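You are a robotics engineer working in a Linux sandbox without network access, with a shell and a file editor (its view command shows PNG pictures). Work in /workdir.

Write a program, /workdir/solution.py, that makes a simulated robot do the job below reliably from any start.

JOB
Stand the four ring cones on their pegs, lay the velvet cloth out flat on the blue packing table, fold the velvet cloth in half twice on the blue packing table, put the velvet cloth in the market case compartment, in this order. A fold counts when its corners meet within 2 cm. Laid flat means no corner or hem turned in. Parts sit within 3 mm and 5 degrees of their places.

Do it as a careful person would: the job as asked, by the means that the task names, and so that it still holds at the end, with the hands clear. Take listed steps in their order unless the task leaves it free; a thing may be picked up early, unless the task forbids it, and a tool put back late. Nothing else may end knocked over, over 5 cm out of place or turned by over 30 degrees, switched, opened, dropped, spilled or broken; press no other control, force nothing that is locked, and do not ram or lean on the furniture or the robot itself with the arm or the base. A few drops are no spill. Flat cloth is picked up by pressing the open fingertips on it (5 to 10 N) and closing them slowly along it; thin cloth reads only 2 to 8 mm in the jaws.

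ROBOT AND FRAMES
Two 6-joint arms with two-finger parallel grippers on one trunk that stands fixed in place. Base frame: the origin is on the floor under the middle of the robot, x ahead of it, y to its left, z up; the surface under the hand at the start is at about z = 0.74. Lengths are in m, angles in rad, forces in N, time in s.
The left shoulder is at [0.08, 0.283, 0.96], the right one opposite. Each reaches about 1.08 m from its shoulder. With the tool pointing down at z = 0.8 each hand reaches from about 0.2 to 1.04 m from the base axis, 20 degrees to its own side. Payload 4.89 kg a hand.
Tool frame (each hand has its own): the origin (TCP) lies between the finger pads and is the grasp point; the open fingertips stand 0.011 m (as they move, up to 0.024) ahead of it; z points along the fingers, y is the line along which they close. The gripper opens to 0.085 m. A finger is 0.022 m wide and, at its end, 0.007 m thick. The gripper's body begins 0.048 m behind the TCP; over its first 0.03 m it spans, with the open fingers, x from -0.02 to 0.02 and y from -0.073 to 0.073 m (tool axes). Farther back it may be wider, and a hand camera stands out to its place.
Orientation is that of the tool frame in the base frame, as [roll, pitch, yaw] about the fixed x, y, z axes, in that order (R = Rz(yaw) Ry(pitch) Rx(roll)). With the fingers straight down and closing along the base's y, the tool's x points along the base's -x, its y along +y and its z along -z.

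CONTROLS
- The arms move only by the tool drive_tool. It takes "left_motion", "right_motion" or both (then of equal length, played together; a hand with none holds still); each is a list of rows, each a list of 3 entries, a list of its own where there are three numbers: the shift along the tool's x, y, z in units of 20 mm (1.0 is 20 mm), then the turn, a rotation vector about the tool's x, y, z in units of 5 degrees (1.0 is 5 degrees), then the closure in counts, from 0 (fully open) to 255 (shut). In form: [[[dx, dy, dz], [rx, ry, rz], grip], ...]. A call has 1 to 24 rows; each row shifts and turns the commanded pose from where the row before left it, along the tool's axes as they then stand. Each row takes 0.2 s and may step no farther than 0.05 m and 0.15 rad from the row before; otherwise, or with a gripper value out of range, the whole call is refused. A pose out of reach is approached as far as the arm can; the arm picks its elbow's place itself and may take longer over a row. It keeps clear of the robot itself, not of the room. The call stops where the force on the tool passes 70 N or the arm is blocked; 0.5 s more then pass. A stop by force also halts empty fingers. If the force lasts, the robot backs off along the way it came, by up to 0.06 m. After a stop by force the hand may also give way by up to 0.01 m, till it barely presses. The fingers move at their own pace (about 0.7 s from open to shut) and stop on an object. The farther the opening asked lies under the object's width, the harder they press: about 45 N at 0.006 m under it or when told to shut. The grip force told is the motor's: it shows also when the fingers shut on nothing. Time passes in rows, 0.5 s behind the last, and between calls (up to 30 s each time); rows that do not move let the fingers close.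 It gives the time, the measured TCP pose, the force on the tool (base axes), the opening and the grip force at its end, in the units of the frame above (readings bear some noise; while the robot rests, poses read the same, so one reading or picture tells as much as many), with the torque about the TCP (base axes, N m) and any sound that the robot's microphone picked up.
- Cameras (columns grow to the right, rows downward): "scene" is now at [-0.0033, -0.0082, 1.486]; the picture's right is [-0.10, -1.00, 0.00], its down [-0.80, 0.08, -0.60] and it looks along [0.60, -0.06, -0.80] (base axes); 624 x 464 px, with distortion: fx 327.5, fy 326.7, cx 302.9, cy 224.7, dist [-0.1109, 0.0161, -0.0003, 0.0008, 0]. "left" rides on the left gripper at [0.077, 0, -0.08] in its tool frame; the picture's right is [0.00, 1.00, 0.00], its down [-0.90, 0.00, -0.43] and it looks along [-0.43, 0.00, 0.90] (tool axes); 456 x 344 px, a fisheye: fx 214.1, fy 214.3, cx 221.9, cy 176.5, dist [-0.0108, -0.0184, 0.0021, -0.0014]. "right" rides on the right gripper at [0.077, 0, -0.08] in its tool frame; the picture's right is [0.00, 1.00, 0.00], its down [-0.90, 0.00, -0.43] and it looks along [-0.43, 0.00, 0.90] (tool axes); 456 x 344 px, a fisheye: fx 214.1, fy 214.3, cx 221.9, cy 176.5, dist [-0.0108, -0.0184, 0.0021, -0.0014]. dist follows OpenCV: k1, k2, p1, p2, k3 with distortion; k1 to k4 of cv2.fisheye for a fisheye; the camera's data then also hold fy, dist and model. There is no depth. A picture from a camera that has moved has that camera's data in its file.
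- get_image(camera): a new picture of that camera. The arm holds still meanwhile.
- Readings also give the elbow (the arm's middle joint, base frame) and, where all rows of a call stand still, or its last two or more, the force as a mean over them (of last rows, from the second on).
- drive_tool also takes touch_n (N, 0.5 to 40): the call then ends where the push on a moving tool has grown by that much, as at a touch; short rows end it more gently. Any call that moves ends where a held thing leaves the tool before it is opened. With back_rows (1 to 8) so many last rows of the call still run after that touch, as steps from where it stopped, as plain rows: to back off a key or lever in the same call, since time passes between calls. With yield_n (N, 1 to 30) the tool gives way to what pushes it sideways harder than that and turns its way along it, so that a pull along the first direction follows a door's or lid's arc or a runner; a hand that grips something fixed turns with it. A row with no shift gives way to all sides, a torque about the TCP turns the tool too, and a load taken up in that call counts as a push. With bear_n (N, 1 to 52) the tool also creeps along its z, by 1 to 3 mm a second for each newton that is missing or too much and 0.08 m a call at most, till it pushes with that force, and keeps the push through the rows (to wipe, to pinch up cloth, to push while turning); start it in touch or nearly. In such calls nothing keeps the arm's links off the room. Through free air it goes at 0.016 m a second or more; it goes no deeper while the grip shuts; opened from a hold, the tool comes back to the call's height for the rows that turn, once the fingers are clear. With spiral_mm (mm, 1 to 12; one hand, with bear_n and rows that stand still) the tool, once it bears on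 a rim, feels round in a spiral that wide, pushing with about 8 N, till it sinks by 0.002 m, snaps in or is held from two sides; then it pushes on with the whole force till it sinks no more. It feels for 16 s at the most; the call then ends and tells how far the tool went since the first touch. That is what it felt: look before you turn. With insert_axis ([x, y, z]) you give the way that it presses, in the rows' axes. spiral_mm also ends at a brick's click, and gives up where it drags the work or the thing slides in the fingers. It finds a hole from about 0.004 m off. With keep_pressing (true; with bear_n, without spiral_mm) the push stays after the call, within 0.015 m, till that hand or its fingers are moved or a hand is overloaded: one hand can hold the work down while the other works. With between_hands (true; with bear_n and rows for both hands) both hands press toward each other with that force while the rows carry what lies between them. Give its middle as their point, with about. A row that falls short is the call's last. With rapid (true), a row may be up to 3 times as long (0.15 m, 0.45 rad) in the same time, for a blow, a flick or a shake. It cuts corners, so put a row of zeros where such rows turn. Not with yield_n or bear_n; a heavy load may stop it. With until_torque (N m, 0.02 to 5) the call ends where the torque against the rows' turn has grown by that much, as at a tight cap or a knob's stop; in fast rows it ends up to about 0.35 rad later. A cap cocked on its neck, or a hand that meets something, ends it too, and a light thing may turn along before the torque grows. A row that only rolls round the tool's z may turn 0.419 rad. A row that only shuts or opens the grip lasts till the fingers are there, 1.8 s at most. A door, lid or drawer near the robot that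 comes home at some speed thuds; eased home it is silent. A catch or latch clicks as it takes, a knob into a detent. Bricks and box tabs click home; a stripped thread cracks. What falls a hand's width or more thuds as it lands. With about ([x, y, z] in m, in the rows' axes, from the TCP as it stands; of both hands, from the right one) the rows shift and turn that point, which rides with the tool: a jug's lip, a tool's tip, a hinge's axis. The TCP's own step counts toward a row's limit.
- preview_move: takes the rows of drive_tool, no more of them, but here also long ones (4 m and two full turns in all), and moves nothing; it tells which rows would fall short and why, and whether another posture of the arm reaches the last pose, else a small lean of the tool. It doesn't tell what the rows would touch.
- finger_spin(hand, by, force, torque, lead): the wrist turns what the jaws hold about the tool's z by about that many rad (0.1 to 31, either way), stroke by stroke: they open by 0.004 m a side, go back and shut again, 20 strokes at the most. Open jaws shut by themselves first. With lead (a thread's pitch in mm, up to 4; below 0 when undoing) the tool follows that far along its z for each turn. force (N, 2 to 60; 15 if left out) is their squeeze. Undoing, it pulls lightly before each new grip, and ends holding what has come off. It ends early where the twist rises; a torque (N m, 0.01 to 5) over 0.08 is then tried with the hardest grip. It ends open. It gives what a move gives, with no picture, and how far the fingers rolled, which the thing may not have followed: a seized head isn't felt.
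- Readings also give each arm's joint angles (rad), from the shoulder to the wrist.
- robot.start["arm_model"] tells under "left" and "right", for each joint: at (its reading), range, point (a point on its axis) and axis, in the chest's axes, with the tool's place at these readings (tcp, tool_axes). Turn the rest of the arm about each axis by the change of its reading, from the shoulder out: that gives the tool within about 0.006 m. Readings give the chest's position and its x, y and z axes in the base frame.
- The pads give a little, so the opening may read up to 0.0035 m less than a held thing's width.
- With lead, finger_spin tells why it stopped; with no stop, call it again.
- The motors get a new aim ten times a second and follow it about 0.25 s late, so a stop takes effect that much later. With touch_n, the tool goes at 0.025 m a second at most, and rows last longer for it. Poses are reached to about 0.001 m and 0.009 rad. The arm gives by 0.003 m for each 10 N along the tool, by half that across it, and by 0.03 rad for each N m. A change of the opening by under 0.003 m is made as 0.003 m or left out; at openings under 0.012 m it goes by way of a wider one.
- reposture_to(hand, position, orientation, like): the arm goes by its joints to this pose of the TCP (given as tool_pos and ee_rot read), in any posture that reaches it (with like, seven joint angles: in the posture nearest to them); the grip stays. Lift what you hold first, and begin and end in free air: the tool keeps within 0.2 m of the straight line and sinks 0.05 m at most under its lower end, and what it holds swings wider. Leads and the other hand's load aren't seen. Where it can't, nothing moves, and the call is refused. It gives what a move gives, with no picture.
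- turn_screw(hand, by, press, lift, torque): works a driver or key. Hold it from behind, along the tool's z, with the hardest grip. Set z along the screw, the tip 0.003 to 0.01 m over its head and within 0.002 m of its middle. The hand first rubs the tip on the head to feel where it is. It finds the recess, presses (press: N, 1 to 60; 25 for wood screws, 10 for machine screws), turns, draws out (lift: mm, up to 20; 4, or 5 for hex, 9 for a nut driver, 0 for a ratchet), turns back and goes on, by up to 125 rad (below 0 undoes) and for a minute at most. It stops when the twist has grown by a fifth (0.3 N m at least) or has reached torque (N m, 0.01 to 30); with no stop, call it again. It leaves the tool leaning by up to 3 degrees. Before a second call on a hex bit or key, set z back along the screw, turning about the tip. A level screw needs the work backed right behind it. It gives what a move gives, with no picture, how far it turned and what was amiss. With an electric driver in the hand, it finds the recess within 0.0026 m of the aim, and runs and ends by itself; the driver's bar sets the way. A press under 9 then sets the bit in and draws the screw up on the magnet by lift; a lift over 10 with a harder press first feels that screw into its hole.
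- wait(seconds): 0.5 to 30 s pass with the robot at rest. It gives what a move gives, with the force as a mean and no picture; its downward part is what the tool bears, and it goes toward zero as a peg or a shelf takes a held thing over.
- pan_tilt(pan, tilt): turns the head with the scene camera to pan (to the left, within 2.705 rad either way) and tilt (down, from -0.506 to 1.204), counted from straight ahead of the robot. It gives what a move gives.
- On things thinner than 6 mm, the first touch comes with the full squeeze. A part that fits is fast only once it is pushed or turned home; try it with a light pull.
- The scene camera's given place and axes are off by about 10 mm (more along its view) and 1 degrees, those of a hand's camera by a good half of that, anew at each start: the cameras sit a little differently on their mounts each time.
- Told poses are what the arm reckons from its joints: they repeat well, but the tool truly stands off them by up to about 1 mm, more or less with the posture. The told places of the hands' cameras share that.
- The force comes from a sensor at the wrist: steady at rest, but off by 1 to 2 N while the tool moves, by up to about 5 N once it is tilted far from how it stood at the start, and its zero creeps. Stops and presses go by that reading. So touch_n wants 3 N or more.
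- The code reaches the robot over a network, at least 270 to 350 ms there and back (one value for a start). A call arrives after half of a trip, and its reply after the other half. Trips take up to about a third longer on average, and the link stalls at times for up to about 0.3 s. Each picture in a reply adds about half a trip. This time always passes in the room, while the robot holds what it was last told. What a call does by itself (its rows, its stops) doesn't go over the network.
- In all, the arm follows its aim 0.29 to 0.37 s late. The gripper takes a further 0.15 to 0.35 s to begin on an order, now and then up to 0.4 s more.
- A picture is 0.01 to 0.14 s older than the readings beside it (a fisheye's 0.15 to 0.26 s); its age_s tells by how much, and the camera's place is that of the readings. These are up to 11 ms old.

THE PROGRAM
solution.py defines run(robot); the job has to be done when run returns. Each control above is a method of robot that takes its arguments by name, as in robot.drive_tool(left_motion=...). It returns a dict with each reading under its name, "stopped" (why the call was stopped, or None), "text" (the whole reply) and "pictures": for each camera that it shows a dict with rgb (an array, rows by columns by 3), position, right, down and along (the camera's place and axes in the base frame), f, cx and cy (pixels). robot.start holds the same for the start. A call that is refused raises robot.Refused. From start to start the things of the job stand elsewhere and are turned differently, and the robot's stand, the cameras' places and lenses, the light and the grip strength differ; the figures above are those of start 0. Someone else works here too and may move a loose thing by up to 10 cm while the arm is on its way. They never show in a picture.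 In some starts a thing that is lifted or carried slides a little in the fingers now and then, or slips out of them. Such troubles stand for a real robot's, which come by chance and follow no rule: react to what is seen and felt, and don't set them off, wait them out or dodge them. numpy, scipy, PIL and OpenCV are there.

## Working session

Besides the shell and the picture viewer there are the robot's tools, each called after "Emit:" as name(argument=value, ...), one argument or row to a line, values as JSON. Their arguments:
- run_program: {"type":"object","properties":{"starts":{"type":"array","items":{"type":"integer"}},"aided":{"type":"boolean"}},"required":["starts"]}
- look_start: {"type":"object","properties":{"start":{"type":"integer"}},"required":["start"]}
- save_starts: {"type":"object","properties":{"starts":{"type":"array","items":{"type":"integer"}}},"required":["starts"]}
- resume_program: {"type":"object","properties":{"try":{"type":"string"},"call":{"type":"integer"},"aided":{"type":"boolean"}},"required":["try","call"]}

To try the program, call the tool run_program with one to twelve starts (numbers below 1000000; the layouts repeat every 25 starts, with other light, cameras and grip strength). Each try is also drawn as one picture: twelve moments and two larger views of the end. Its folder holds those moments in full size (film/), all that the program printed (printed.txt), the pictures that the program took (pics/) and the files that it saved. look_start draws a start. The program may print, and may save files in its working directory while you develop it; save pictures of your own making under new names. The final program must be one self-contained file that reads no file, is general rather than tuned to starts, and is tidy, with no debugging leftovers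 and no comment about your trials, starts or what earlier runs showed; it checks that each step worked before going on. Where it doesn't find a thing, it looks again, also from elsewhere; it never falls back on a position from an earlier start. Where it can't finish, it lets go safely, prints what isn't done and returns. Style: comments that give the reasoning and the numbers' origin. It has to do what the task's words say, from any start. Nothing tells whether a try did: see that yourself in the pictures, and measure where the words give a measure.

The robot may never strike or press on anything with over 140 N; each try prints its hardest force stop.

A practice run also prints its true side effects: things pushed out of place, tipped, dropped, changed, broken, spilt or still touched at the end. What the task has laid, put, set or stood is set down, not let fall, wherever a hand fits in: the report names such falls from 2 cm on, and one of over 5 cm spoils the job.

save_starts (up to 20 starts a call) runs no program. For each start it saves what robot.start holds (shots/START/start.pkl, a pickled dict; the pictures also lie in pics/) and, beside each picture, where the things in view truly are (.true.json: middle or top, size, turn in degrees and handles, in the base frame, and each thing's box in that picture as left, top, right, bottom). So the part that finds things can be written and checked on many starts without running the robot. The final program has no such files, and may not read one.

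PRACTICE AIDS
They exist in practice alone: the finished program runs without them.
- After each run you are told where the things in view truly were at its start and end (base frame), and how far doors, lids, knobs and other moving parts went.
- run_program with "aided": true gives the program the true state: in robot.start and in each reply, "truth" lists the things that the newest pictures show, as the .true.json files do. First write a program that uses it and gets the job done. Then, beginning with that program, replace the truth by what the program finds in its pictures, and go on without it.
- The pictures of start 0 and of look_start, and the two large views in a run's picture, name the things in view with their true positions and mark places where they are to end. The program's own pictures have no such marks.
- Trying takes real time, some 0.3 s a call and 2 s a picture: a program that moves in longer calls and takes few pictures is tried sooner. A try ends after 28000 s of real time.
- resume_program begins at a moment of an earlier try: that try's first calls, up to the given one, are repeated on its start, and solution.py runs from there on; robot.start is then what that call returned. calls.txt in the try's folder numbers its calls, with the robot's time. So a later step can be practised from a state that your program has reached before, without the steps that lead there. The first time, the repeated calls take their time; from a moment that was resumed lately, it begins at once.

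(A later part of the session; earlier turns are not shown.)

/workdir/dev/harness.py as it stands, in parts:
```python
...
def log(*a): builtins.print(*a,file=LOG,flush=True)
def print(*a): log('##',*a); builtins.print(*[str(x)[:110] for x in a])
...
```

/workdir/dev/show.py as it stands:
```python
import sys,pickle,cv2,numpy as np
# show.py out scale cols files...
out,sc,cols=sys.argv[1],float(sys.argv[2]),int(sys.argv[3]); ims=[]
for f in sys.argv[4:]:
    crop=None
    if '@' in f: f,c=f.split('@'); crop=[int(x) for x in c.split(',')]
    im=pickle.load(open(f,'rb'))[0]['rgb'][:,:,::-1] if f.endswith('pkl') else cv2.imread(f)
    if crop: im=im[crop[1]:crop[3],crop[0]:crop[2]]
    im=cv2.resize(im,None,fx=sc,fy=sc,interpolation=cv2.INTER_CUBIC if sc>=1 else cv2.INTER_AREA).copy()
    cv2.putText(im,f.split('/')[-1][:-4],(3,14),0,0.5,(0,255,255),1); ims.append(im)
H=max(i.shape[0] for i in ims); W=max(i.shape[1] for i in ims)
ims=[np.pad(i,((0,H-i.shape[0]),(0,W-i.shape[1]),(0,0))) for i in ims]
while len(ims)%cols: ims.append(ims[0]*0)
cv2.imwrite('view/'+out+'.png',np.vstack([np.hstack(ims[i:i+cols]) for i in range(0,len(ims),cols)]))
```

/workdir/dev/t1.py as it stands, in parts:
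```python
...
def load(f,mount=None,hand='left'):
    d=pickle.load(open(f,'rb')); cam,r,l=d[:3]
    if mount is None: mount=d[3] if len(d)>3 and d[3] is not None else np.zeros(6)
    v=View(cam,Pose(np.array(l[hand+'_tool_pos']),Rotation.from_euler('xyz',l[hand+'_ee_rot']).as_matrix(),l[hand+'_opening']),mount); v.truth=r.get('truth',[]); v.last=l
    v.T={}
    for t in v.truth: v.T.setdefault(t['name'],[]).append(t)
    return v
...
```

View /workdir/view/b.png

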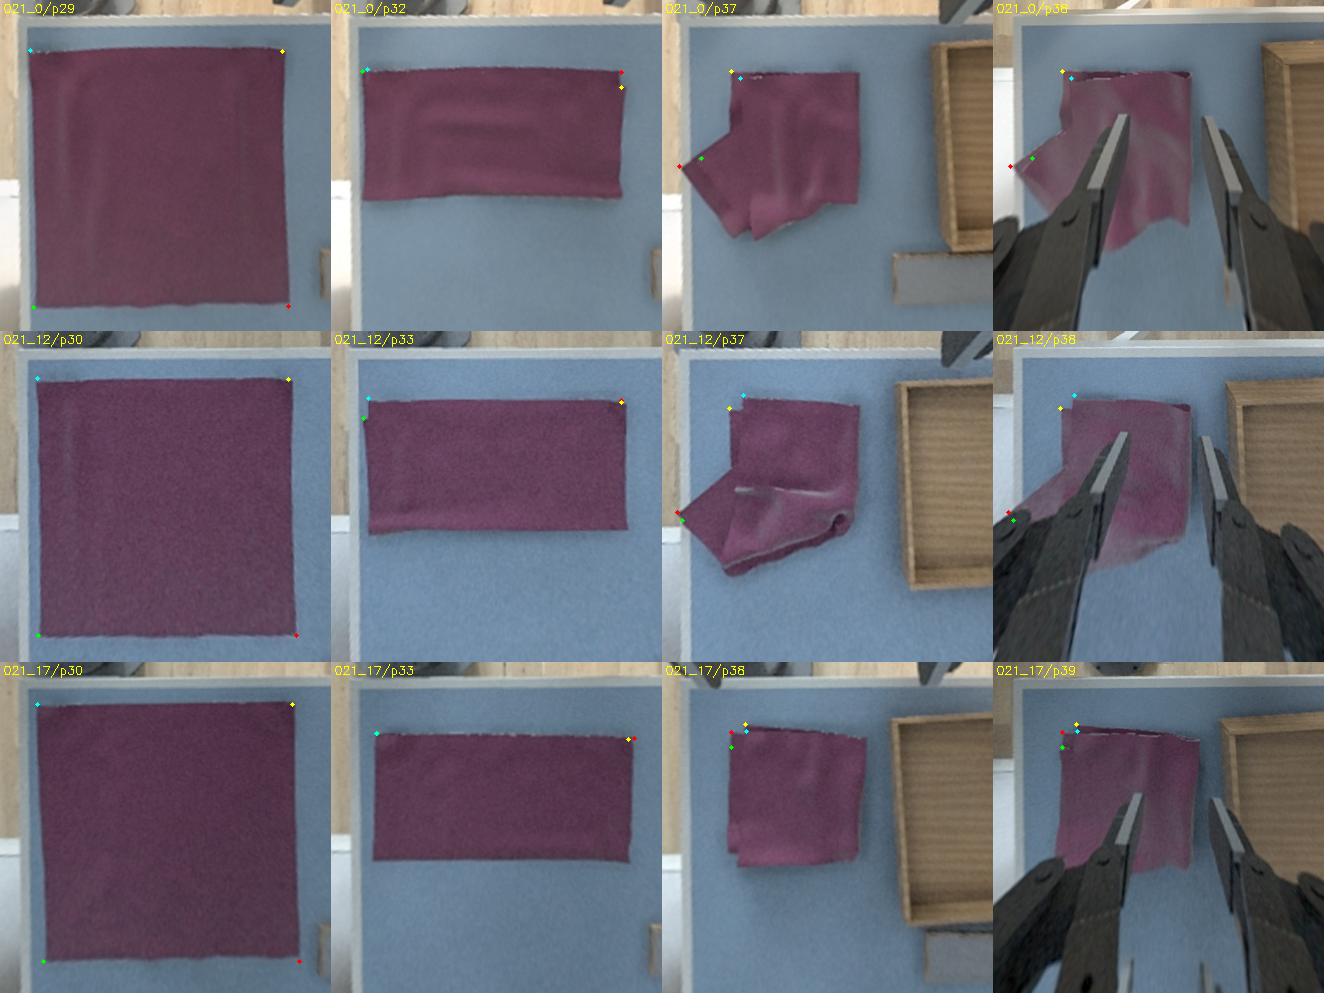

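View /workdir/view/a.png

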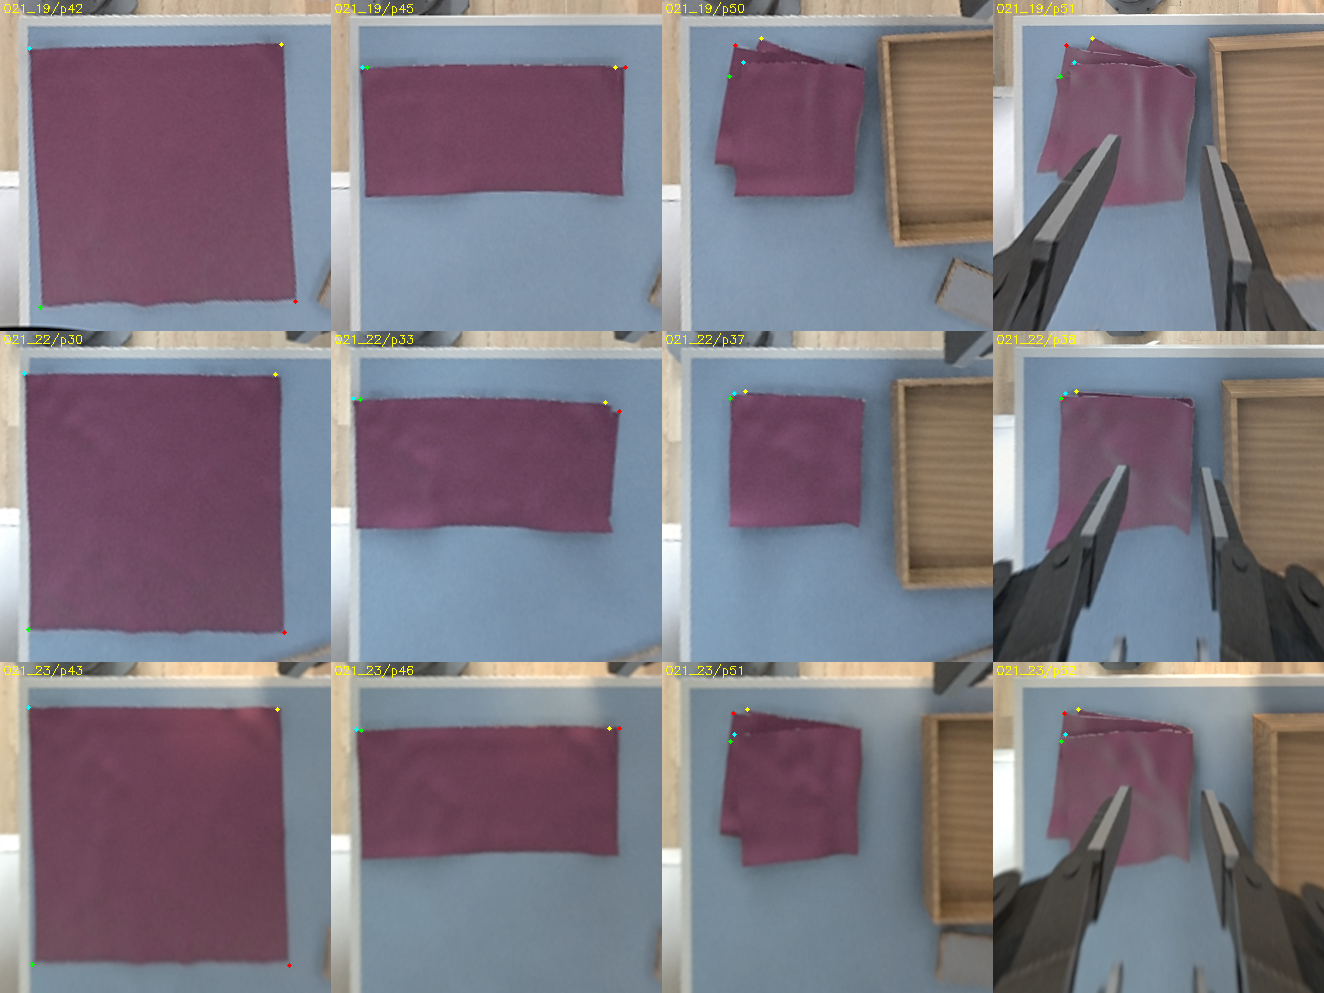

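```bash
cd /workdir
cat > dev/seg.py <<'E'
# seg.py run_start from to : compact per-call lines
import sys,re,ast
f,a,b=sys.argv[1],int(sys.argv[2]),int(sys.argv[3]); cur={}
for l in open('runs/%s/log.txt'%f):
    m=re.match(r'call (\d+) t (\S+) (\{.*?\}) (.*)',l)
    if m and a<=int(m[1])<=b:
        hs=re.findall(r'\(\[.*?\], (\S+), (\S+), \[(.*?)\]\)',m[4]); cur=(m[1],m[3].replace("'",'').replace(' ',''),' '.join('o%.1f g%.0f F%s'%(float(o)*1000,float(g),F.replace(' ','')) for o,g,F in hs),m[4].split(')')[-1][:70] if 'stopped' in m[4] else '')
    m=re.match(r'\s+own (\d+) (.*) hands (.*)',l)
    if m and a<=int(m[1])<=b: print(cur[0],cur[1],m[2].replace(' ',''),m[3].replace(' ',''),cur[2],cur[3])
E
for s in "0 149 164" "12 145 160" "19 186 201" "23 204 219" "22 146 161" "17 158 173"; do set -- $s; echo == $1; python3 dev/seg.py 021_start$1 $(($2+4)) $(($3-1)); done
```

```text
== 0
153 {} [[306,-53,1],[9,-49,2],[14,-46,5],[306,-70,17]] [[158,-58,91],[154,-181,90]] o48.9 g0 F-0.9,0.0,-0.6 o51.3 g0 F1.2,-0.8,-0.4 
155 {} [[306,-53,1],[9,-49,2],[14,-46,5],[306,-70,17]] [[158,-58,36],[154,-180,36]] o48.9 g0 F-0.2,0.0,0.2 o51.3 g0 F0.9,-1.1,-0.5 
156 {bear_n:7} [[306,-53,1],[9,-52,2],[14,-50,5],[306,-70,16]] [[157,-62,24],[155,-177,24]] o49.1 g1 F-1.1,0.8,6.7 o50.0 g1 F0.9,-1.5,6.7 
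157 {bear_n:7} [[287,-53,1],[26,-56,2],[34,-52,5],[288,-70,16]] [[157,-62,27],[155,-177,27]] o12.4 g10 F0.3,-0.3,8.2 o11.9 g8 F0.5,0.0,7.2 
158 {} [[285,-53,1],[26,-58,2],[35,-53,5],[286,-70,16]] [[158,-62,27],[156,-177,27]] o9.7 g42 F0.4,1.2,7.4 o8.9 g31 F1.0,-1.0,7.1 
159 {} [[177,-104,1],[122,-132,1],[144,-57,34],[161,-56,29]] [[158,-61,179],[156,-178,179]] o9.7 g42 F-0.5,-0.3,-1.4 o8.4 g30 F0.8,-1.3,-0.9 
160 {} [[-33,-157,-101],[-48,-148,-68],[-30,-59,-27],[-11,-50,-41]] [[72,-61,35],[72,-177,35]] o9.7 g42 F-0.9,-0.4,-0.4 o8.4 g28 F0.5,-1.7,0.1 
161 {} [[-8,-160,1],[16,-151,13],[61,-58,6],[51,-49,1]] [[180,-61,35],[180,-178,36]] o9.7 g41 F-0.9,-0.4,-1.1 o3.5 g45 F0.0,-2.7,4.0 
162 {} [[-9,-158,1],[15,-149,13],[62,-58,6],[52,-49,1]] [[180,-61,35],[180,-178,35]] o40.8 g0 F-0.7,-0.2,-1.1 o40.5 g0 F1.2,-1.0,-0.9 
163 {} [[-9,-158,1],[17,-149,13],[63,-57,6],[52,-49,1]] [[210,-62,114],[210,-178,114]] o40.8 g0 F-0.4,-0.3,-1.4 o40.5 g0 F1.0,-0.3,-0.9 
== 12
149 {} [[305,-48,1],[7,-67,2],[14,-45,1],[304,-50,18]] [[156,-58,91],[160,-183,92]] o51.2 g0 F0.9,-0.1,0.9 o51.2 g0 F0.1,-0.7,0.6 
151 {} [[305,-48,1],[7,-67,2],[14,-45,1],[304,-50,18]] [[157,-58,36],[158,-182,35]] o51.2 g0 F0.2,-0.3,0.4 o49.6 g0 F0.1,-0.7,1.5 
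152 {bear_n:7} [[305,-50,1],[9,-65,2],[16,-44,1],[304,-53,18]] [[157,-61,24],[159,-181,29]] o50.0 g1 F-0.3,0.5,6.2 o49.2 g0 F0.0,-0.6,1.1 
153 {bear_n:7} [[288,-49,1],[26,-66,2],[33,-44,1],[286,-52,18]] [[157,-61,28],[160,-180,27]] o12.8 g7 F1.0,-0.2,6.7 o10.0 g2 F-1.3,-0.8,8.1 
154 {} [[288,-52,1],[25,-67,2],[34,-44,1],[285,-55,18]] [[157,-61,28],[159,-180,27]] o11.2 g27 F1.4,-2.0,6.5 o6.4 g7 F-1.8,-1.2,8.2 
155 {} [[204,-126,1],[109,-118,1],[154,-60,36],[191,-53,30]] [[157,-61,180],[158,-180,179]] o10.8 g27 F1.1,-0.4,-0.6 o2.0 g28 F-0.1,-0.4,0.1 
156 {} [[-35,-185,-91],[-56,-192,-74],[-30,-45,-24],[-9,-63,-40]] [[72,-61,35],[72,-181,35]] o10.8 g27 F0.5,-0.5,0.3 o2.0 g28 F-0.5,-0.8,0.9 
157 {} [[-5,-183,1],[2,-192,5],[64,-44,4],[49,-61,1]] [[181,-61,34],[180,-181,34]] o10.8 g27 F0.0,-0.5,0.1 o2.0 g28 F-1.2,-0.8,1.4 
158 {} [[-13,-176,1],[-7,-185,5],[65,-39,4],[48,-56,1]] [[181,-61,34],[180,-181,34]] o40.0 g0 F-0.3,-0.3,0.2 o40.0 g0 F-0.7,-0.5,0.3 
159 {} [[-12,-175,1],[-7,-185,5],[65,-41,5],[48,-56,1]] [[210,-60,114],[210,-181,114]] o40.0 g0 F0.8,-0.9,-0.1 o40.0 g0 F0.0,-0.6,-0.2 
== 19
190 {} [[309,-49,1],[12,-47,1],[7,-47,7],[298,-49,13]] [[153,-57,91],[155,-175,91]] o50.3 g0 F0.6,-0.1,0.7 o50.3 g0 F0.7,-0.3,-0.3 
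192 {} [[309,-49,1],[12,-47,1],[7,-47,7],[298,-49,13]] [[154,-58,35],[155,-176,35]] o50.3 g0 F0.7,-0.3,0.6 o50.3 g0 F0.7,-0.2,-0.4 
193 {bear_n:7} [[309,-49,1],[12,-47,1],[7,-47,7],[298,-49,13]] [[155,-60,25],[155,-175,24]] o50.7 g1 F-1.0,0.9,7.3 o50.7 g1 F0.9,-1.6,7.4 
194 {bear_n:7} [[288,-47,1],[32,-46,1],[30,-44,6],[277,-47,13]] [[155,-60,28],[155,-175,27]] o10.4 g6 F2.2,-0.1,7.5 o10.4 g4 F-1.3,-1.0,7.7 
195 {} [[284,-45,1],[33,-47,2],[38,-42,5],[268,-41,14]] [[155,-61,29],[155,-174,28]] o4.7 g10 F1.8,-1.6,8.3 o4.4 g8 F-2.0,-0.7,8.2 
196 {} [[155,-27,24],[144,-59,22],[147,-46,35],[186,-31,47]] [[155,-60,180],[155,-175,180]] o4.4 g8 F0.7,0.0,-0.7 o4.0 g7 F0.5,-0.4,-1.0 
197 {} [[-29,-22,-31],[-41,-58,-33],[-39,-42,-11],[-16,-13,-9]] [[72,-59,35],[71,-174,35]] o4.4 g9 F0.6,-0.5,0.7 o4.0 g6 F-0.1,0.0,0.3 
198 {} [[56,-23,1],[48,-58,7],[65,-41,9],[85,-13,1]] [[180,-60,34],[179,-175,34]] o4.4 g9 F0.5,-1.1,0.8 o4.0 g7 F-0.1,0.0,0.9 
199 {} [[55,-22,1],[48,-57,7],[64,-41,9],[85,-14,1]] [[179,-60,34],[179,-175,34]] o40.5 g0 F0.7,-0.2,-0.1 o40.1 g0 F0.7,-0.4,-0.5 
200 {} [[55,-22,1],[48,-57,7],[64,-41,9],[85,-14,1]] [[210,-60,114],[209,-175,113]] o40.5 g0 F0.7,-0.2,-0.5 o40.1 g0 F0.3,-0.4,-0.8 
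== 23
208 {} [[302,-47,1],[6,-48,1],[-1,-48,1],[291,-47,16]] [[149,-57,91],[150,-175,90]] o51.2 g0 F0.2,0.0,0.5 o51.2 g0 F0.3,-0.2,-0.2 
210 {} [[302,-47,1],[6,-48,1],[-1,-48,1],[291,-47,16]] [[148,-56,35],[151,-175,35]] o51.2 g0 F-0.2,0.1,1.2 o51.2 g0 F0.5,0.0,0.0 
211 {bear_n:7} [[302,-47,1],[6,-48,1],[-1,-48,1],[291,-47,16]] [[149,-58,26],[151,-173,24]] o47.3 g0 F0.0,-0.1,0.8 o50.8 g2 F-0.8,-0.6,8.2 
212 {bear_n:7} [[283,-45,1],[24,-49,1],[20,-48,2],[271,-47,16]] [[149,-59,28],[151,-173,28]] o12.0 g4 F1.1,-0.8,7.7 o10.8 g2 F0.2,1.6,7.1 
213 {} [[280,-44,1],[27,-49,1],[30,-44,1],[268,-46,16]] [[149,-59,28],[151,-173,28]] o7.2 g12 F2.2,0.0,8.7 o3.6 g40 F-2.3,1.6,7.5 
214 {} [[131,-32,23],[140,-63,19],[138,-65,23],[162,-29,42]] [[149,-59,180],[151,-173,180]] o5.3 g5 F-0.1,0.2,-0.2 o3.2 g40 F-0.3,0.0,-0.9 
215 {} [[-31,-29,-35],[-35,-61,-35],[-35,-53,-26],[-11,-29,-26]] [[72,-59,35],[72,-175,35]] o5.6 g5 F-0.4,-0.6,0.9 o3.6 g40 F-0.2,-0.2,0.7 
216 {} [[53,-28,2],[49,-61,5],[54,-54,6],[69,-25,1]] [[180,-59,33],[181,-174,34]] o5.6 g5 F-0.6,-0.4,1.5 o3.6 g40 F-0.8,-0.4,1.2 
217 {} [[52,-29,2],[49,-61,5],[52,-54,6],[68,-25,1]] [[180,-59,33],[181,-174,34]] o40.4 g0 F-0.4,-0.2,0.3 o40.8 g0 F0.0,0.1,-0.4 
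218 {} [[52,-29,2],[49,-61,5],[53,-54,7],[68,-25,1]] [[210,-58,113],[211,-174,114]] o40.4 g0 F0.0,-0.4,0.2 o40.8 g0 F0.0,0.1,-0.6 
== 22
150 {} [[300,-62,1],[2,-49,1],[-5,-48,6],[284,-52,15]] [[146,-59,92],[142,-182,92]] o50.3 g0 F0.5,0.0,0.5 o50.0 g0 F-0.2,0.2,1.0 
152 {} [[300,-62,1],[2,-49,1],[-5,-48,6],[284,-52,15]] [[145,-59,35],[142,-182,35]] o50.3 g0 F1.3,0.5,0.6 o50.0 g0 F-0.6,-0.5,0.9 
153 {bear_n:7} [[300,-62,1],[2,-49,1],[-5,-48,6],[284,-52,15]] [[145,-62,24],[143,-180,23]] o50.7 g2 F-0.7,0.8,6.7 o50.3 g1 F-0.5,-0.7,3.3 
154 {bear_n:7} [[280,-60,1],[16,-50,2],[15,-47,7],[264,-51,16]] [[145,-62,28],[143,-180,26]] o10.9 g4 F3.0,0.7,7.8 o10.9 g2 F-1.3,-0.8,6.8 
155 {} [[277,-63,1],[17,-52,2],[19,-48,6],[259,-55,17]] [[145,-62,28],[143,-180,26]] o6.1 g9 F2.3,1.1,8.2 o4.8 g5 F-2.2,-0.3,6.4 
156 {} [[145,-56,18],[140,-54,20],[139,-43,28],[172,-41,45]] [[146,-61,180],[143,-180,179]] o4.1 g35 F1.2,-0.3,0.5 o3.1 g34 F-1.0,0.8,0.7 
157 {} [[-29,-50,-40],[-34,-49,-37],[-36,-40,-28],[-13,-41,-25]] [[72,-62,35],[71,-181,34]] o4.1 g35 F1.1,-0.7,1.1 o3.7 g36 F-1.4,-0.7,3.2 
158 {} [[48,-48,1],[48,-47,4],[52,-42,7],[65,-40,1]] [[180,-62,35],[179,-180,34]] o4.1 g35 F0.1,0.5,0.9 o3.7 g35 F-0.4,-0.6,4.4 
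159 {} [[48,-48,1],[47,-48,4],[52,-42,8],[64,-40,1]] [[180,-63,35],[179,-180,32]] o40.1 g0 F0.7,0.9,-0.2 o40.5 g0 F-0.8,-0.3,0.8 
160 {} [[48,-48,1],[47,-48,4],[52,-42,8],[64,-40,1]] [[210,-62,115],[209,-180,113]] o40.1 g0 F0.6,0.8,0.0 o40.5 g0 F-0.7,-0.1,1.2 
== 17
162 {} [[319,-58,1],[24,-49,1],[23,-49,3],[312,-60,15]] [[168,-64,92],[164,-180,91]] o50.4 g0 F-0.7,1.0,0.1 o50.4 g0 F-1.2,-0.2,-0.2 
164 {} [[319,-58,1],[24,-49,1],[23,-49,3],[312,-60,15]] [[169,-65,35],[164,-181,35]] o50.4 g0 F-1.1,0.8,0.8 o50.4 g0 F-1.3,0.1,-0.2 
165 {bear_n:7} [[320,-59,1],[24,-54,1],[22,-54,3],[314,-60,15]] [[169,-66,26],[165,-179,24]] o50.4 g0 F-0.9,0.7,1.0 o50.7 g1 F-2.5,-0.5,8.6 
166 {bear_n:7} [[301,-60,1],[43,-55,1],[41,-55,2],[292,-61,15]] [[168,-67,29],[165,-179,27]] o11.2 g3 F0.8,1.1,6.2 o9.5 g3 F-1.7,-0.2,7.7 
167 {} [[297,-56,1],[45,-56,2],[53,-48,1],[287,-54,15]] [[168,-67,29],[165,-179,27]] o5.9 g9 F0.1,1.0,6.0 o5.6 g5 F-1.1,0.4,6.4 
168 {} [[169,-55,19],[170,-75,20],[169,-60,34],[193,-42,43]] [[168,-66,181],[165,-179,179]] o4.5 g27 F-0.6,1.2,-0.6 o5.3 g4 F-1.9,1.2,-0.8 
169 {} [[-29,-50,-56],[-35,-67,-53],[-31,-50,-37],[-10,-44,-40]] [[54,-68,36],[53,-179,35]] o4.5 g26 F-0.3,1.2,0.8 o5.3 g4 F-1.3,-0.6,-0.4 
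170 {} [[51,-48,1],[50,-66,7],[67,-47,5],[67,-40,1]] [[180,-67,35],[179,-180,33]] o4.5 g27 F-0.7,0.2,0.7 o5.3 g4 F-2.3,0.3,-0.9 
171 {} [[51,-49,1],[50,-67,7],[68,-48,5],[67,-40,1]] [[180,-67,35],[179,-180,33]] o40.3 g0 F-0.9,0.6,-0.3 o40.3 g0 F-1.6,-0.1,-1.1 
172 {} [[51,-49,1],[50,-67,7],[68,-48,5],[67,-40,1]] [[210,-67,115],[208,-180,113]] o40.3 g0 F-0.3,1.1,-0.5 o40.3 g0 F-1.6,-0.5,-1.3 
```

```bash
cd /workdir; for s in 13 18; do echo == $s; grep -E '^## (case err|survey|take|seat|cones|case )' runs/021_start$s/log.txt | sed 's/table.*pic/pic/; s/^## //' | cut -c1-170 | head -42; done
```

```text
== 13
case [0.6341 0.1397 0.888 ] pic 5
case err [-0.9269  0.6528] -0.1
case [0.6342 0.1397 0.8882] pic 6
case err [-0.8351  0.6913] -0.1
survey 0 [([0.8, 0.6, 0.0], 0, 0), ([0.5, 1.3, 0.0], 0, 0), ([-0.4, 1.7, 0.0], 0, 0), ([-2.7, 1.0, 0.0], 0, 0)] pic 7
cones, trying again: the cone is no longer where it was
case [0.6342 0.1397 0.888 ] pic 9
case err [-0.7834  0.6949] -0.1
survey 0 [([0.7, 0.5, 0.0], 0, 0), ([0.9, 0.6, 0.0], 0, 0), ([-0.7, 1.4, 0.0], 0, 0), ([-2.8, 0.8, 0.0], 0, 0)] pic 10
take err ([-1.4, -0.3, 0.0], 0, 0)
cones, trying again: the cone didn't find its peg
case [0.6435 0.1578 0.8441] pic 12
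case err [-0.5019  0.8032] 0.4
survey 0 [([0.4, 1.3, 0.0], 0, 0), ([0.5, 2.0, 0.0], 0, 0), ([-0.3, 1.4, 0.0], 0, 0), ([-0.9, 2.7, 0.0], 0, 0)] pic 13
cones, trying again: the jaws didn't close on a cone
case [0.6486 0.1603 0.867 ] pic 15
case err [-0.4274  1.3208] 0.7
survey 0 [([0.6, 0.8, 0.0], 0, 0), ([0.4, 1.2, 0.0], 0, 0), ([0.2, 1.0, 0.0], 0, 0), ([-1.4, 2.6, 0.0], 0, 0)] pic 16
cones, trying again: the jaws didn't close on a cone
case [0.6514 0.1634 0.8679] pic 18
case err [-0.5924  1.3521] 0.7
survey 0 [([0.7, 1.2, 0.0], 0, 0), ([0.4, 1.7, 0.0], 0, 0), ([0.6, 0.7, 0.0], 0, 0), ([-1.6, 2.0, 0.0], 0, 0)] pic 19
cones, trying again: stopped in row 1 (left hand): the held thing left the tool; the commanded pose is now the measured one
case [0.6542 0.1667 0.872 ] pic 21
case err [-0.8191  0.6735] -0.0
survey 0 [([0.3, 1.4, 0.0], 0, 0), ([0.2, 1.2, 0.0], 0, 0), ([1.7, 0.1, 0.0], 0, 0), ([-1.7, 1.9, 0.0], 0, 0)] pic 22
cones, trying again: stopped in row 1 (left hand): the held thing left the tool; the commanded pose is now the measured one
case [0.6564 0.1685 0.8727] pic 24
case err [-0.5673  0.4972] 0.0
survey 0 [([0.3, 0.7, 0.0], 0, 0), ([0.3, 1.4, 0.0], 0, 0), ([1.3, 0.2, 0.0], 0, 0)] pic 25
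take err ([-0.8, 0.5, 0.0], 0, 0)
seat err [-0.2665  6.4928 25.3   ]
case [0.6702 0.1972 0.7878] pic 27
case err [-0.8286  1.1594] 0.1
survey 0 [([-8.4, -1.4, 22.2], 101, 73), ([0.2, 0.1, 0.0], 0, 0), ([-0.3, 0.8, 0.0], 0, 0), ([6.8, -2.1, -15.0], 81, 77)] pic 28
take err ([0.4, -0.2, 0.0], 0, 0)
cones, trying again: the cone didn't find its peg
case [0.6699 0.1969 0.7896] pic 30
case err [-1.1094  0.9045] 0.2
survey 0 [([-6.9, 0.2, 22.0], 100, 73), ([4.9, -4.1, -16.8], 85, 81), ([-0.0, 0.7, 0.0], 0, 0), ([-0.5, 1.1, 0.0], 0, 0)] pic 31
take err ([-0.9, 0.3, 0.0], 0, 0)
cones, trying again: the cone didn't find its peg
== 18
case [0.6351 0.1559 0.7822] pic 5
case err [ 1.1143 -0.1427] 0.8
case [0.6351 0.1561 0.7808] pic 6
case err [1.1491 0.1423] 0.7
survey 0 [([-0.5, -0.1, 0.0], 0, 0), ([0.4, 1.4, 0.0], 0, 0), ([1.4, 0.5, 0.0], 0, 0), ([0.4, 0.8, 0.0], 0, 0)] pic 7
take err ([-0.3, 0.2, -1.0], 0, 0)
cones, trying again: stopped in row 14 (left hand): the held thing left the tool; the commanded pose is now the measured one
case [0.6598 0.1871 0.7127] pic 9
case err [0.8423 0.1397] 0.8
survey 0 [([-1.2, 0.1, 0.0], 0, 0), ([1.9, 0.3, 0.0], 0, 0), ([0.7, 0.2, 0.0], 0, 0), ([0.5, 1.4, 0.0], 0, 0)] pic 10
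take err ([-0.2, 1.9, 0.0], 0, 0)
seat err [-0.6837  5.7649 -1.6   ]
case [0.6611 0.1911 0.7262] pic 12
case err [1.0527 0.1402] 0.6
survey 1 [([1.4, 0.3, 0.0], 0, 0), ([-1.1, -1.1, 0.0], 0, 0), ([0.5, 0.2, 0.0], 0, 0)] pic 13
cones, trying again: the fingers met something beside the cone
case [0.6596 0.1929 0.7272] pic 15
case err [ 0.6203 -0.0506] 0.7
survey 1 [([-1.8, 0.2, 0.0], 0, 0), ([2.0, 0.1, 0.0], 0, 0), ([0.7, 0.2, 0.0], 0, 0)] pic 16
cones, trying again: the fingers met something beside the cone
case [0.658  0.1954 0.7313] pic 18
case err [ 0.9609 -0.6144] 0.9
survey 1 [([1.5, 0.3, 0.0], 0, 0), ([-1.7, 0.4, 0.0], 0, 0), ([0.5, 1.0, 0.0], 0, 0)] pic 19
cones, trying again: the fingers met something beside the cone
case [0.6562 0.1976 0.7354] pic 21
case err [ 0.2062 -0.4152] 0.1
survey 1 [([1.5, 0.7, 0.0], 0, 0), ([-1.4, -0.7, 0.0], 0, 0), ([0.6, 0.9, 0.0], 0, 0)] pic 22
cones, trying again: the fingers met something beside the cone
case [0.6552 0.1996 0.7357] pic 24
case err [ 1.2467 -0.4385] 0.2
survey 1 [([-1.4, 0.7, 0.0], 0, 0), ([2.1, 0.3, 0.0], 0, 0), ([0.7, 0.4, 0.0], 0, 0)] pic 25
cones, trying again: the fingers met something beside the cone
case [0.6527 0.2022 0.739 ] pic 27
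case err [0.72   0.1559] 0.3
survey 1 [([1.7, 0.2, 0.0], 0, 0), ([-1.4, 0.2, 0.0], 0, 0), ([0.5, 0.3, 0.0], 0, 0)] pic 28
cones, trying again: the fingers met something beside the cone
case [0.6515 0.2035 0.7413] pic 30
case err [ 0.4815 -0.5004] 0.5
survey 1 [([1.8, 0.3, 0.0], 0, 0), ([-0.7, -1.5, 0.0], 0, 0), ([0.7, 0.5, 0.0], 0, 0)] pic 31
cones, trying again: the fingers met something beside the cone
case [0.6503 0.2051 0.7414] pic 33
case err [1.2729 0.0545] 0.5
```

```bash
cd /workdir; cat > dev/truthlog.py <<'E'
import sys,pickle,glob,numpy as np
last={}
for f in sorted(glob.glob('runs/%s/p*.pkl'%sys.argv[1]),key=lambda f:int(f.split('/p')[-1][:-4])):
    pic,r,l,m=pickle.load(open(f,'rb'))
    for t in r.get('truth') or []:
        if t['name'] in ('market case','grey cone board','velvet cloth'):
            c=np.array(t['centre']); k=t['name']
            if k in last and np.linalg.norm(c-last[k])>0.02 and (k!='velvet cloth' or len(sys.argv)>2): print(f.split('/')[-1],'t',r.get('t',l['t']),k,last[k],'->',c,t['yaw'])
            last[k]=c
E
for s in 0 24 12 5 13 17 18 2 22 19 23 3; do echo == $s; python3 dev/truthlog.py 021_start$s; done
```

```text
== 0
p25.pkl t 253.8 market case [0.65  0.162 0.756] -> [0.753 0.268 0.756] -133.0
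p31.pkl t 344.1 grey cone board [0.723 0.008 0.743] -> [0.791 0.077 0.743] -134.0
p35.pkl t 450.3 grey cone board [0.791 0.077 0.743] -> [0.72  0.001 0.743] -134.0
p36.pkl t 466.9 market case [0.753 0.268 0.756] -> [0.65  0.163 0.756] -132.0
== 24
p25.pkl t 230.0 market case [0.644 0.175 0.756] -> [0.746 0.278 0.756] -133.0
p31.pkl t 320.2 grey cone board [0.765 0.039 0.743] -> [0.793 0.07  0.743] -131.0
p35.pkl t 426.3 grey cone board [0.793 0.07  0.743] -> [0.764 0.039 0.743] -131.0
p36.pkl t 443.0 market case [0.746 0.278 0.756] -> [0.644 0.176 0.756] -133.0
== 12
p20.pkl t 166.5 market case [0.626 0.128 0.756] -> [0.662 0.164 0.756] -133.0
p26.pkl t 236.1 market case [0.662 0.164 0.756] -> [0.759 0.264 0.756] -133.0
p36.pkl t 428.9 market case [0.759 0.264 0.756] -> [0.624 0.129 0.756] -133.0
== 5
p29.pkl t 270.9 market case [0.656 0.168 0.756] -> [0.753 0.267 0.756] -134.0
p39.pkl t 458.6 market case [0.753 0.267 0.756] -> [0.668 0.183 0.756] -134.0
== 13
p11.pkl t 122.3 market case [0.635 0.139 0.756] -> [0.644 0.157 0.756] -132.0
p26.pkl t 271.2 market case [0.657 0.168 0.756] -> [0.671 0.196 0.756] -135.0
== 17
p20.pkl t 223.2 market case [0.624 0.118 0.756] -> [0.665 0.16  0.756] -133.0
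p26.pkl t 296.9 market case [0.665 0.16  0.756] -> [0.763 0.262 0.756] -132.0
p32.pkl t 389.7 grey cone board [0.761 0.016 0.743] -> [0.805 0.059 0.743] -138.0
p36.pkl t 503.4 grey cone board [0.805 0.059 0.743] -> [0.762 0.011 0.743] -137.0
p37.pkl t 521.3 market case [0.763 0.262 0.756] -> [0.624 0.121 0.756] -132.0
== 18
p08.pkl t 54.6 market case [0.634 0.156 0.756] -> [0.659 0.187 0.756] -140.0
== 2
p08.pkl t 52.7 market case [0.619 0.114 0.756] -> [0.532 0.089 0.756] -133.0
p23.pkl t 228.2 market case [0.529 0.09  0.756] -> [0.63  0.195 0.756] -132.0
p29.pkl t 309.6 market case [0.63  0.195 0.756] -> [0.73  0.296 0.756] -132.0
p37.pkl t 407.6 grey cone board [0.794 0.011 0.743] -> [0.823 0.04  0.743] -135.0
p41.pkl t 518.5 grey cone board [0.823 0.04  0.743] -> [0.792 0.008 0.743] -135.0
p42.pkl t 538.6 market case [0.73  0.296 0.756] -> [0.527 0.093 0.756] -132.0
== 22
p20.pkl t 163.2 market case [0.618 0.123 0.756] -> [0.66  0.167 0.756] -133.0
p26.pkl t 237.5 market case [0.66  0.167 0.756] -> [0.759 0.266 0.756] -133.0
p36.pkl t 418.9 market case [0.759 0.266 0.756] -> [0.618 0.124 0.756] -133.0
== 19
p30.pkl t 247.4 market case [0.599 0.124 0.756] -> [0.648 0.176 0.756] -133.0
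p36.pkl t 329.3 market case [0.648 0.176 0.756] -> [0.748 0.276 0.756] -133.0
p44.pkl t 427.9 grey cone board [0.792 0.001 0.743] -> [0.828 0.035 0.743] -159.0
p48.pkl t 544.1 grey cone board [0.828 0.035 0.743] -> [ 0.793 -0.001  0.743] -159.0
p49.pkl t 562.4 market case [0.748 0.276 0.756] -> [0.6   0.126 0.756] -132.0
== 23
p39.pkl t 377.6 market case [0.664 0.157 0.756] -> [0.762 0.256 0.756] -135.0
p45.pkl t 470.2 grey cone board [0.78  0.017 0.743] -> [0.821 0.056 0.743] -142.0
p49.pkl t 577.8 grey cone board [0.821 0.056 0.743] -> [0.78  0.015 0.743] -142.0
p50.pkl t 594.9 market case [0.762 0.256 0.756] -> [0.65  0.143 0.756] -135.0
== 3
p20.pkl t 173.8 market case [0.606 0.132 0.756] -> [0.647 0.175 0.756] -136.0
p25.pkl t 248.8 market case [0.647 0.175 0.756] -> [0.749 0.273 0.756] -139.0
```

```bash
cd /workdir; R=runs/021_start13; python3 dev/show.py a 0.95 3 $R/p06.pkl $R/p07.pkl $R/p10.pkl $R/p11.pkl $R/p12.pkl $R/p13.pkl $R/p14.pkl $R/p16.pkl $R/p26.pkl; grep -v '^    own' $R/log.txt | sed -n 12,42p | sed 's/table.*pic/pic/' | cut -c1-260
```

```text
## case [0.6342 0.1397 0.8882] pic 6
## case err [-0.8351  0.6913] -0.1
call 15 t 32.8 {} ([0.7275, 0.0472, 0.9339], 0.0851, 0.1, [0.7, -0.9, 0.1]) 
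## survey 0 [([0.8, 0.6, 0.0], 0, 0), ([0.5, 1.3, 0.0], 0, 0), ([-0.4, 1.7, 0.0], 0, 0), ([-2.7, 1.0, 0.0], 0, 0)] pic 7
call 17 t 39.8 {} ([0.7115, 0.1002, 0.9501], 0.0644, 0.1, [1.2, -0.1, 0.4]) 
call 18 t 44.8 {} ([0.6997, 0.1394, 0.9497], 0.0448, 0.0, [0.1, 0.1, 0.0]) 
## cones, trying again: the cone is no longer where it was
call 20 t 46.8 {} ([0.6997, 0.1394, 0.9498], 0.0568, 0.1, [0.0, 0.0, 0.0]) ([0.2799, -0.2697, 1.0505], 0.0851, 0.0, [0.0, 0.1, -0.2]) 
call 21 t 48.8 {} ([0.526, 0.2156, 0.9504], 0.0568, 0.0, [0.4, 0.3, -0.1]) ([0.2799, -0.2697, 1.0505], 0.0851, 0.0, [0.1, 0.4, 0.1]) 
call 22 t 50.0 {} ([0.2799, -0.2698, 1.0505], 0.0851, 0.0, [0.1, 0.2, 0.2]) 
call 23 t 56.4 {} ([0.5446, 0.2411, 0.9497], 0.0752, 0.1, [0.6, -0.7, -0.1]) 
call 24 t 60.9 {} ([0.5569, 0.259, 0.9343], 0.084, 0.0, [0.5, -0.9, 0.7]) 
## case [0.6342 0.1397 0.888 ] pic 9
## case err [-0.7834  0.6949] -0.1
call 26 t 64.1 {} ([0.728, 0.0468, 0.9346], 0.084, 0.0, [0.4, -0.6, 0.3]) 
## survey 0 [([0.7, 0.5, 0.0], 0, 0), ([0.9, 0.6, 0.0], 0, 0), ([-0.7, 1.4, 0.0], 0, 0), ([-2.8, 0.8, 0.0], 0, 0)] pic 10
call 28 t 71.2 {} ([0.7114, 0.0998, 0.9502], 0.0636, 0.1, [0.3, -0.8, 0.2]) 
call 29 t 75.5 {} ([0.6996, 0.1388, 0.9497], 0.0481, 0.2, [0.2, -0.5, 0.1]) 
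call 31 t 78.0 {} ([0.8742, 0.0621, 0.8524], 0.0481, 0.1, [-0.2, -0.8, -0.1]) 
call 32 t 81.8 {'touch_n': 6} ([0.8751, 0.0641, 0.7822], 0.0477, 0.1, [-0.1, -0.2, 0.6]) 
call 33 t 84.2 {} ([0.8751, 0.064, 0.7822], 0.03, 32.6, [-0.2, -0.2, 0.6]) 
## take err ([-1.4, -0.3, 0.0], 0, 0)
call 34 t 89.8 {} ([0.6359, 0.2651, 0.8193], 0.0228, 32.5, [-0.2, -1.0, 0.8]) 
call 35 t 91.2 {'touch_n': 4} ([0.6355, 0.2645, 0.8155], 0.0228, 32.9, [0.2, -0.8, 1.2]) stopped in row 3 (left hand): the force on the tool changed by as much as was asked; the commanded pose now lies on the row's line, as far along as the tool got
call 36 t 94.5 {'bear_n': 6} ([0.6354, 0.2648, 0.8154], 0.0228, 32.2, [-1.4, -2.7, 5.1]) 
call 37 t 111.7 {'bear_n': 8, 'spiral_mm': 5} ([0.641, 0.2633, 0.8129], 0.022, 32.7, [0.6, 3.6, 7.3]) the left tool went since the first touch: [0.0054, -0.0014, -0.0025]
## cones, trying again: the cone didn't find its peg
call 38 t 113.7 {} ([0.6409, 0.2633, 0.8129], 0.0456, 0.0, [0.1, -0.1, 0.1]) ([0.28, -0.2705, 1.0505], 0.0851, 0.0, [0.0, -0.1, 0.1]) 
call 39 t 115.5 {} ([0.6409, 0.2629, 0.9468], 0.0456, 0.0, [-0.2, 0.2, 0.1]) ([0.2801, -0.2705, 1.0505], 0.0851, 0.0, [0.3, 0.0, 0.2]) 
call 40 t 116.6 {} ([0.28, -0.2706, 1.0505], 0.0851, 0.0, [0.3, -0.3, 0.2]) 
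call 41 t 122.3 {} ([0.5568, 0.2587, 0.9356], 0.0832, 0.0, [1.2, -0.7, 0.2]) 
```

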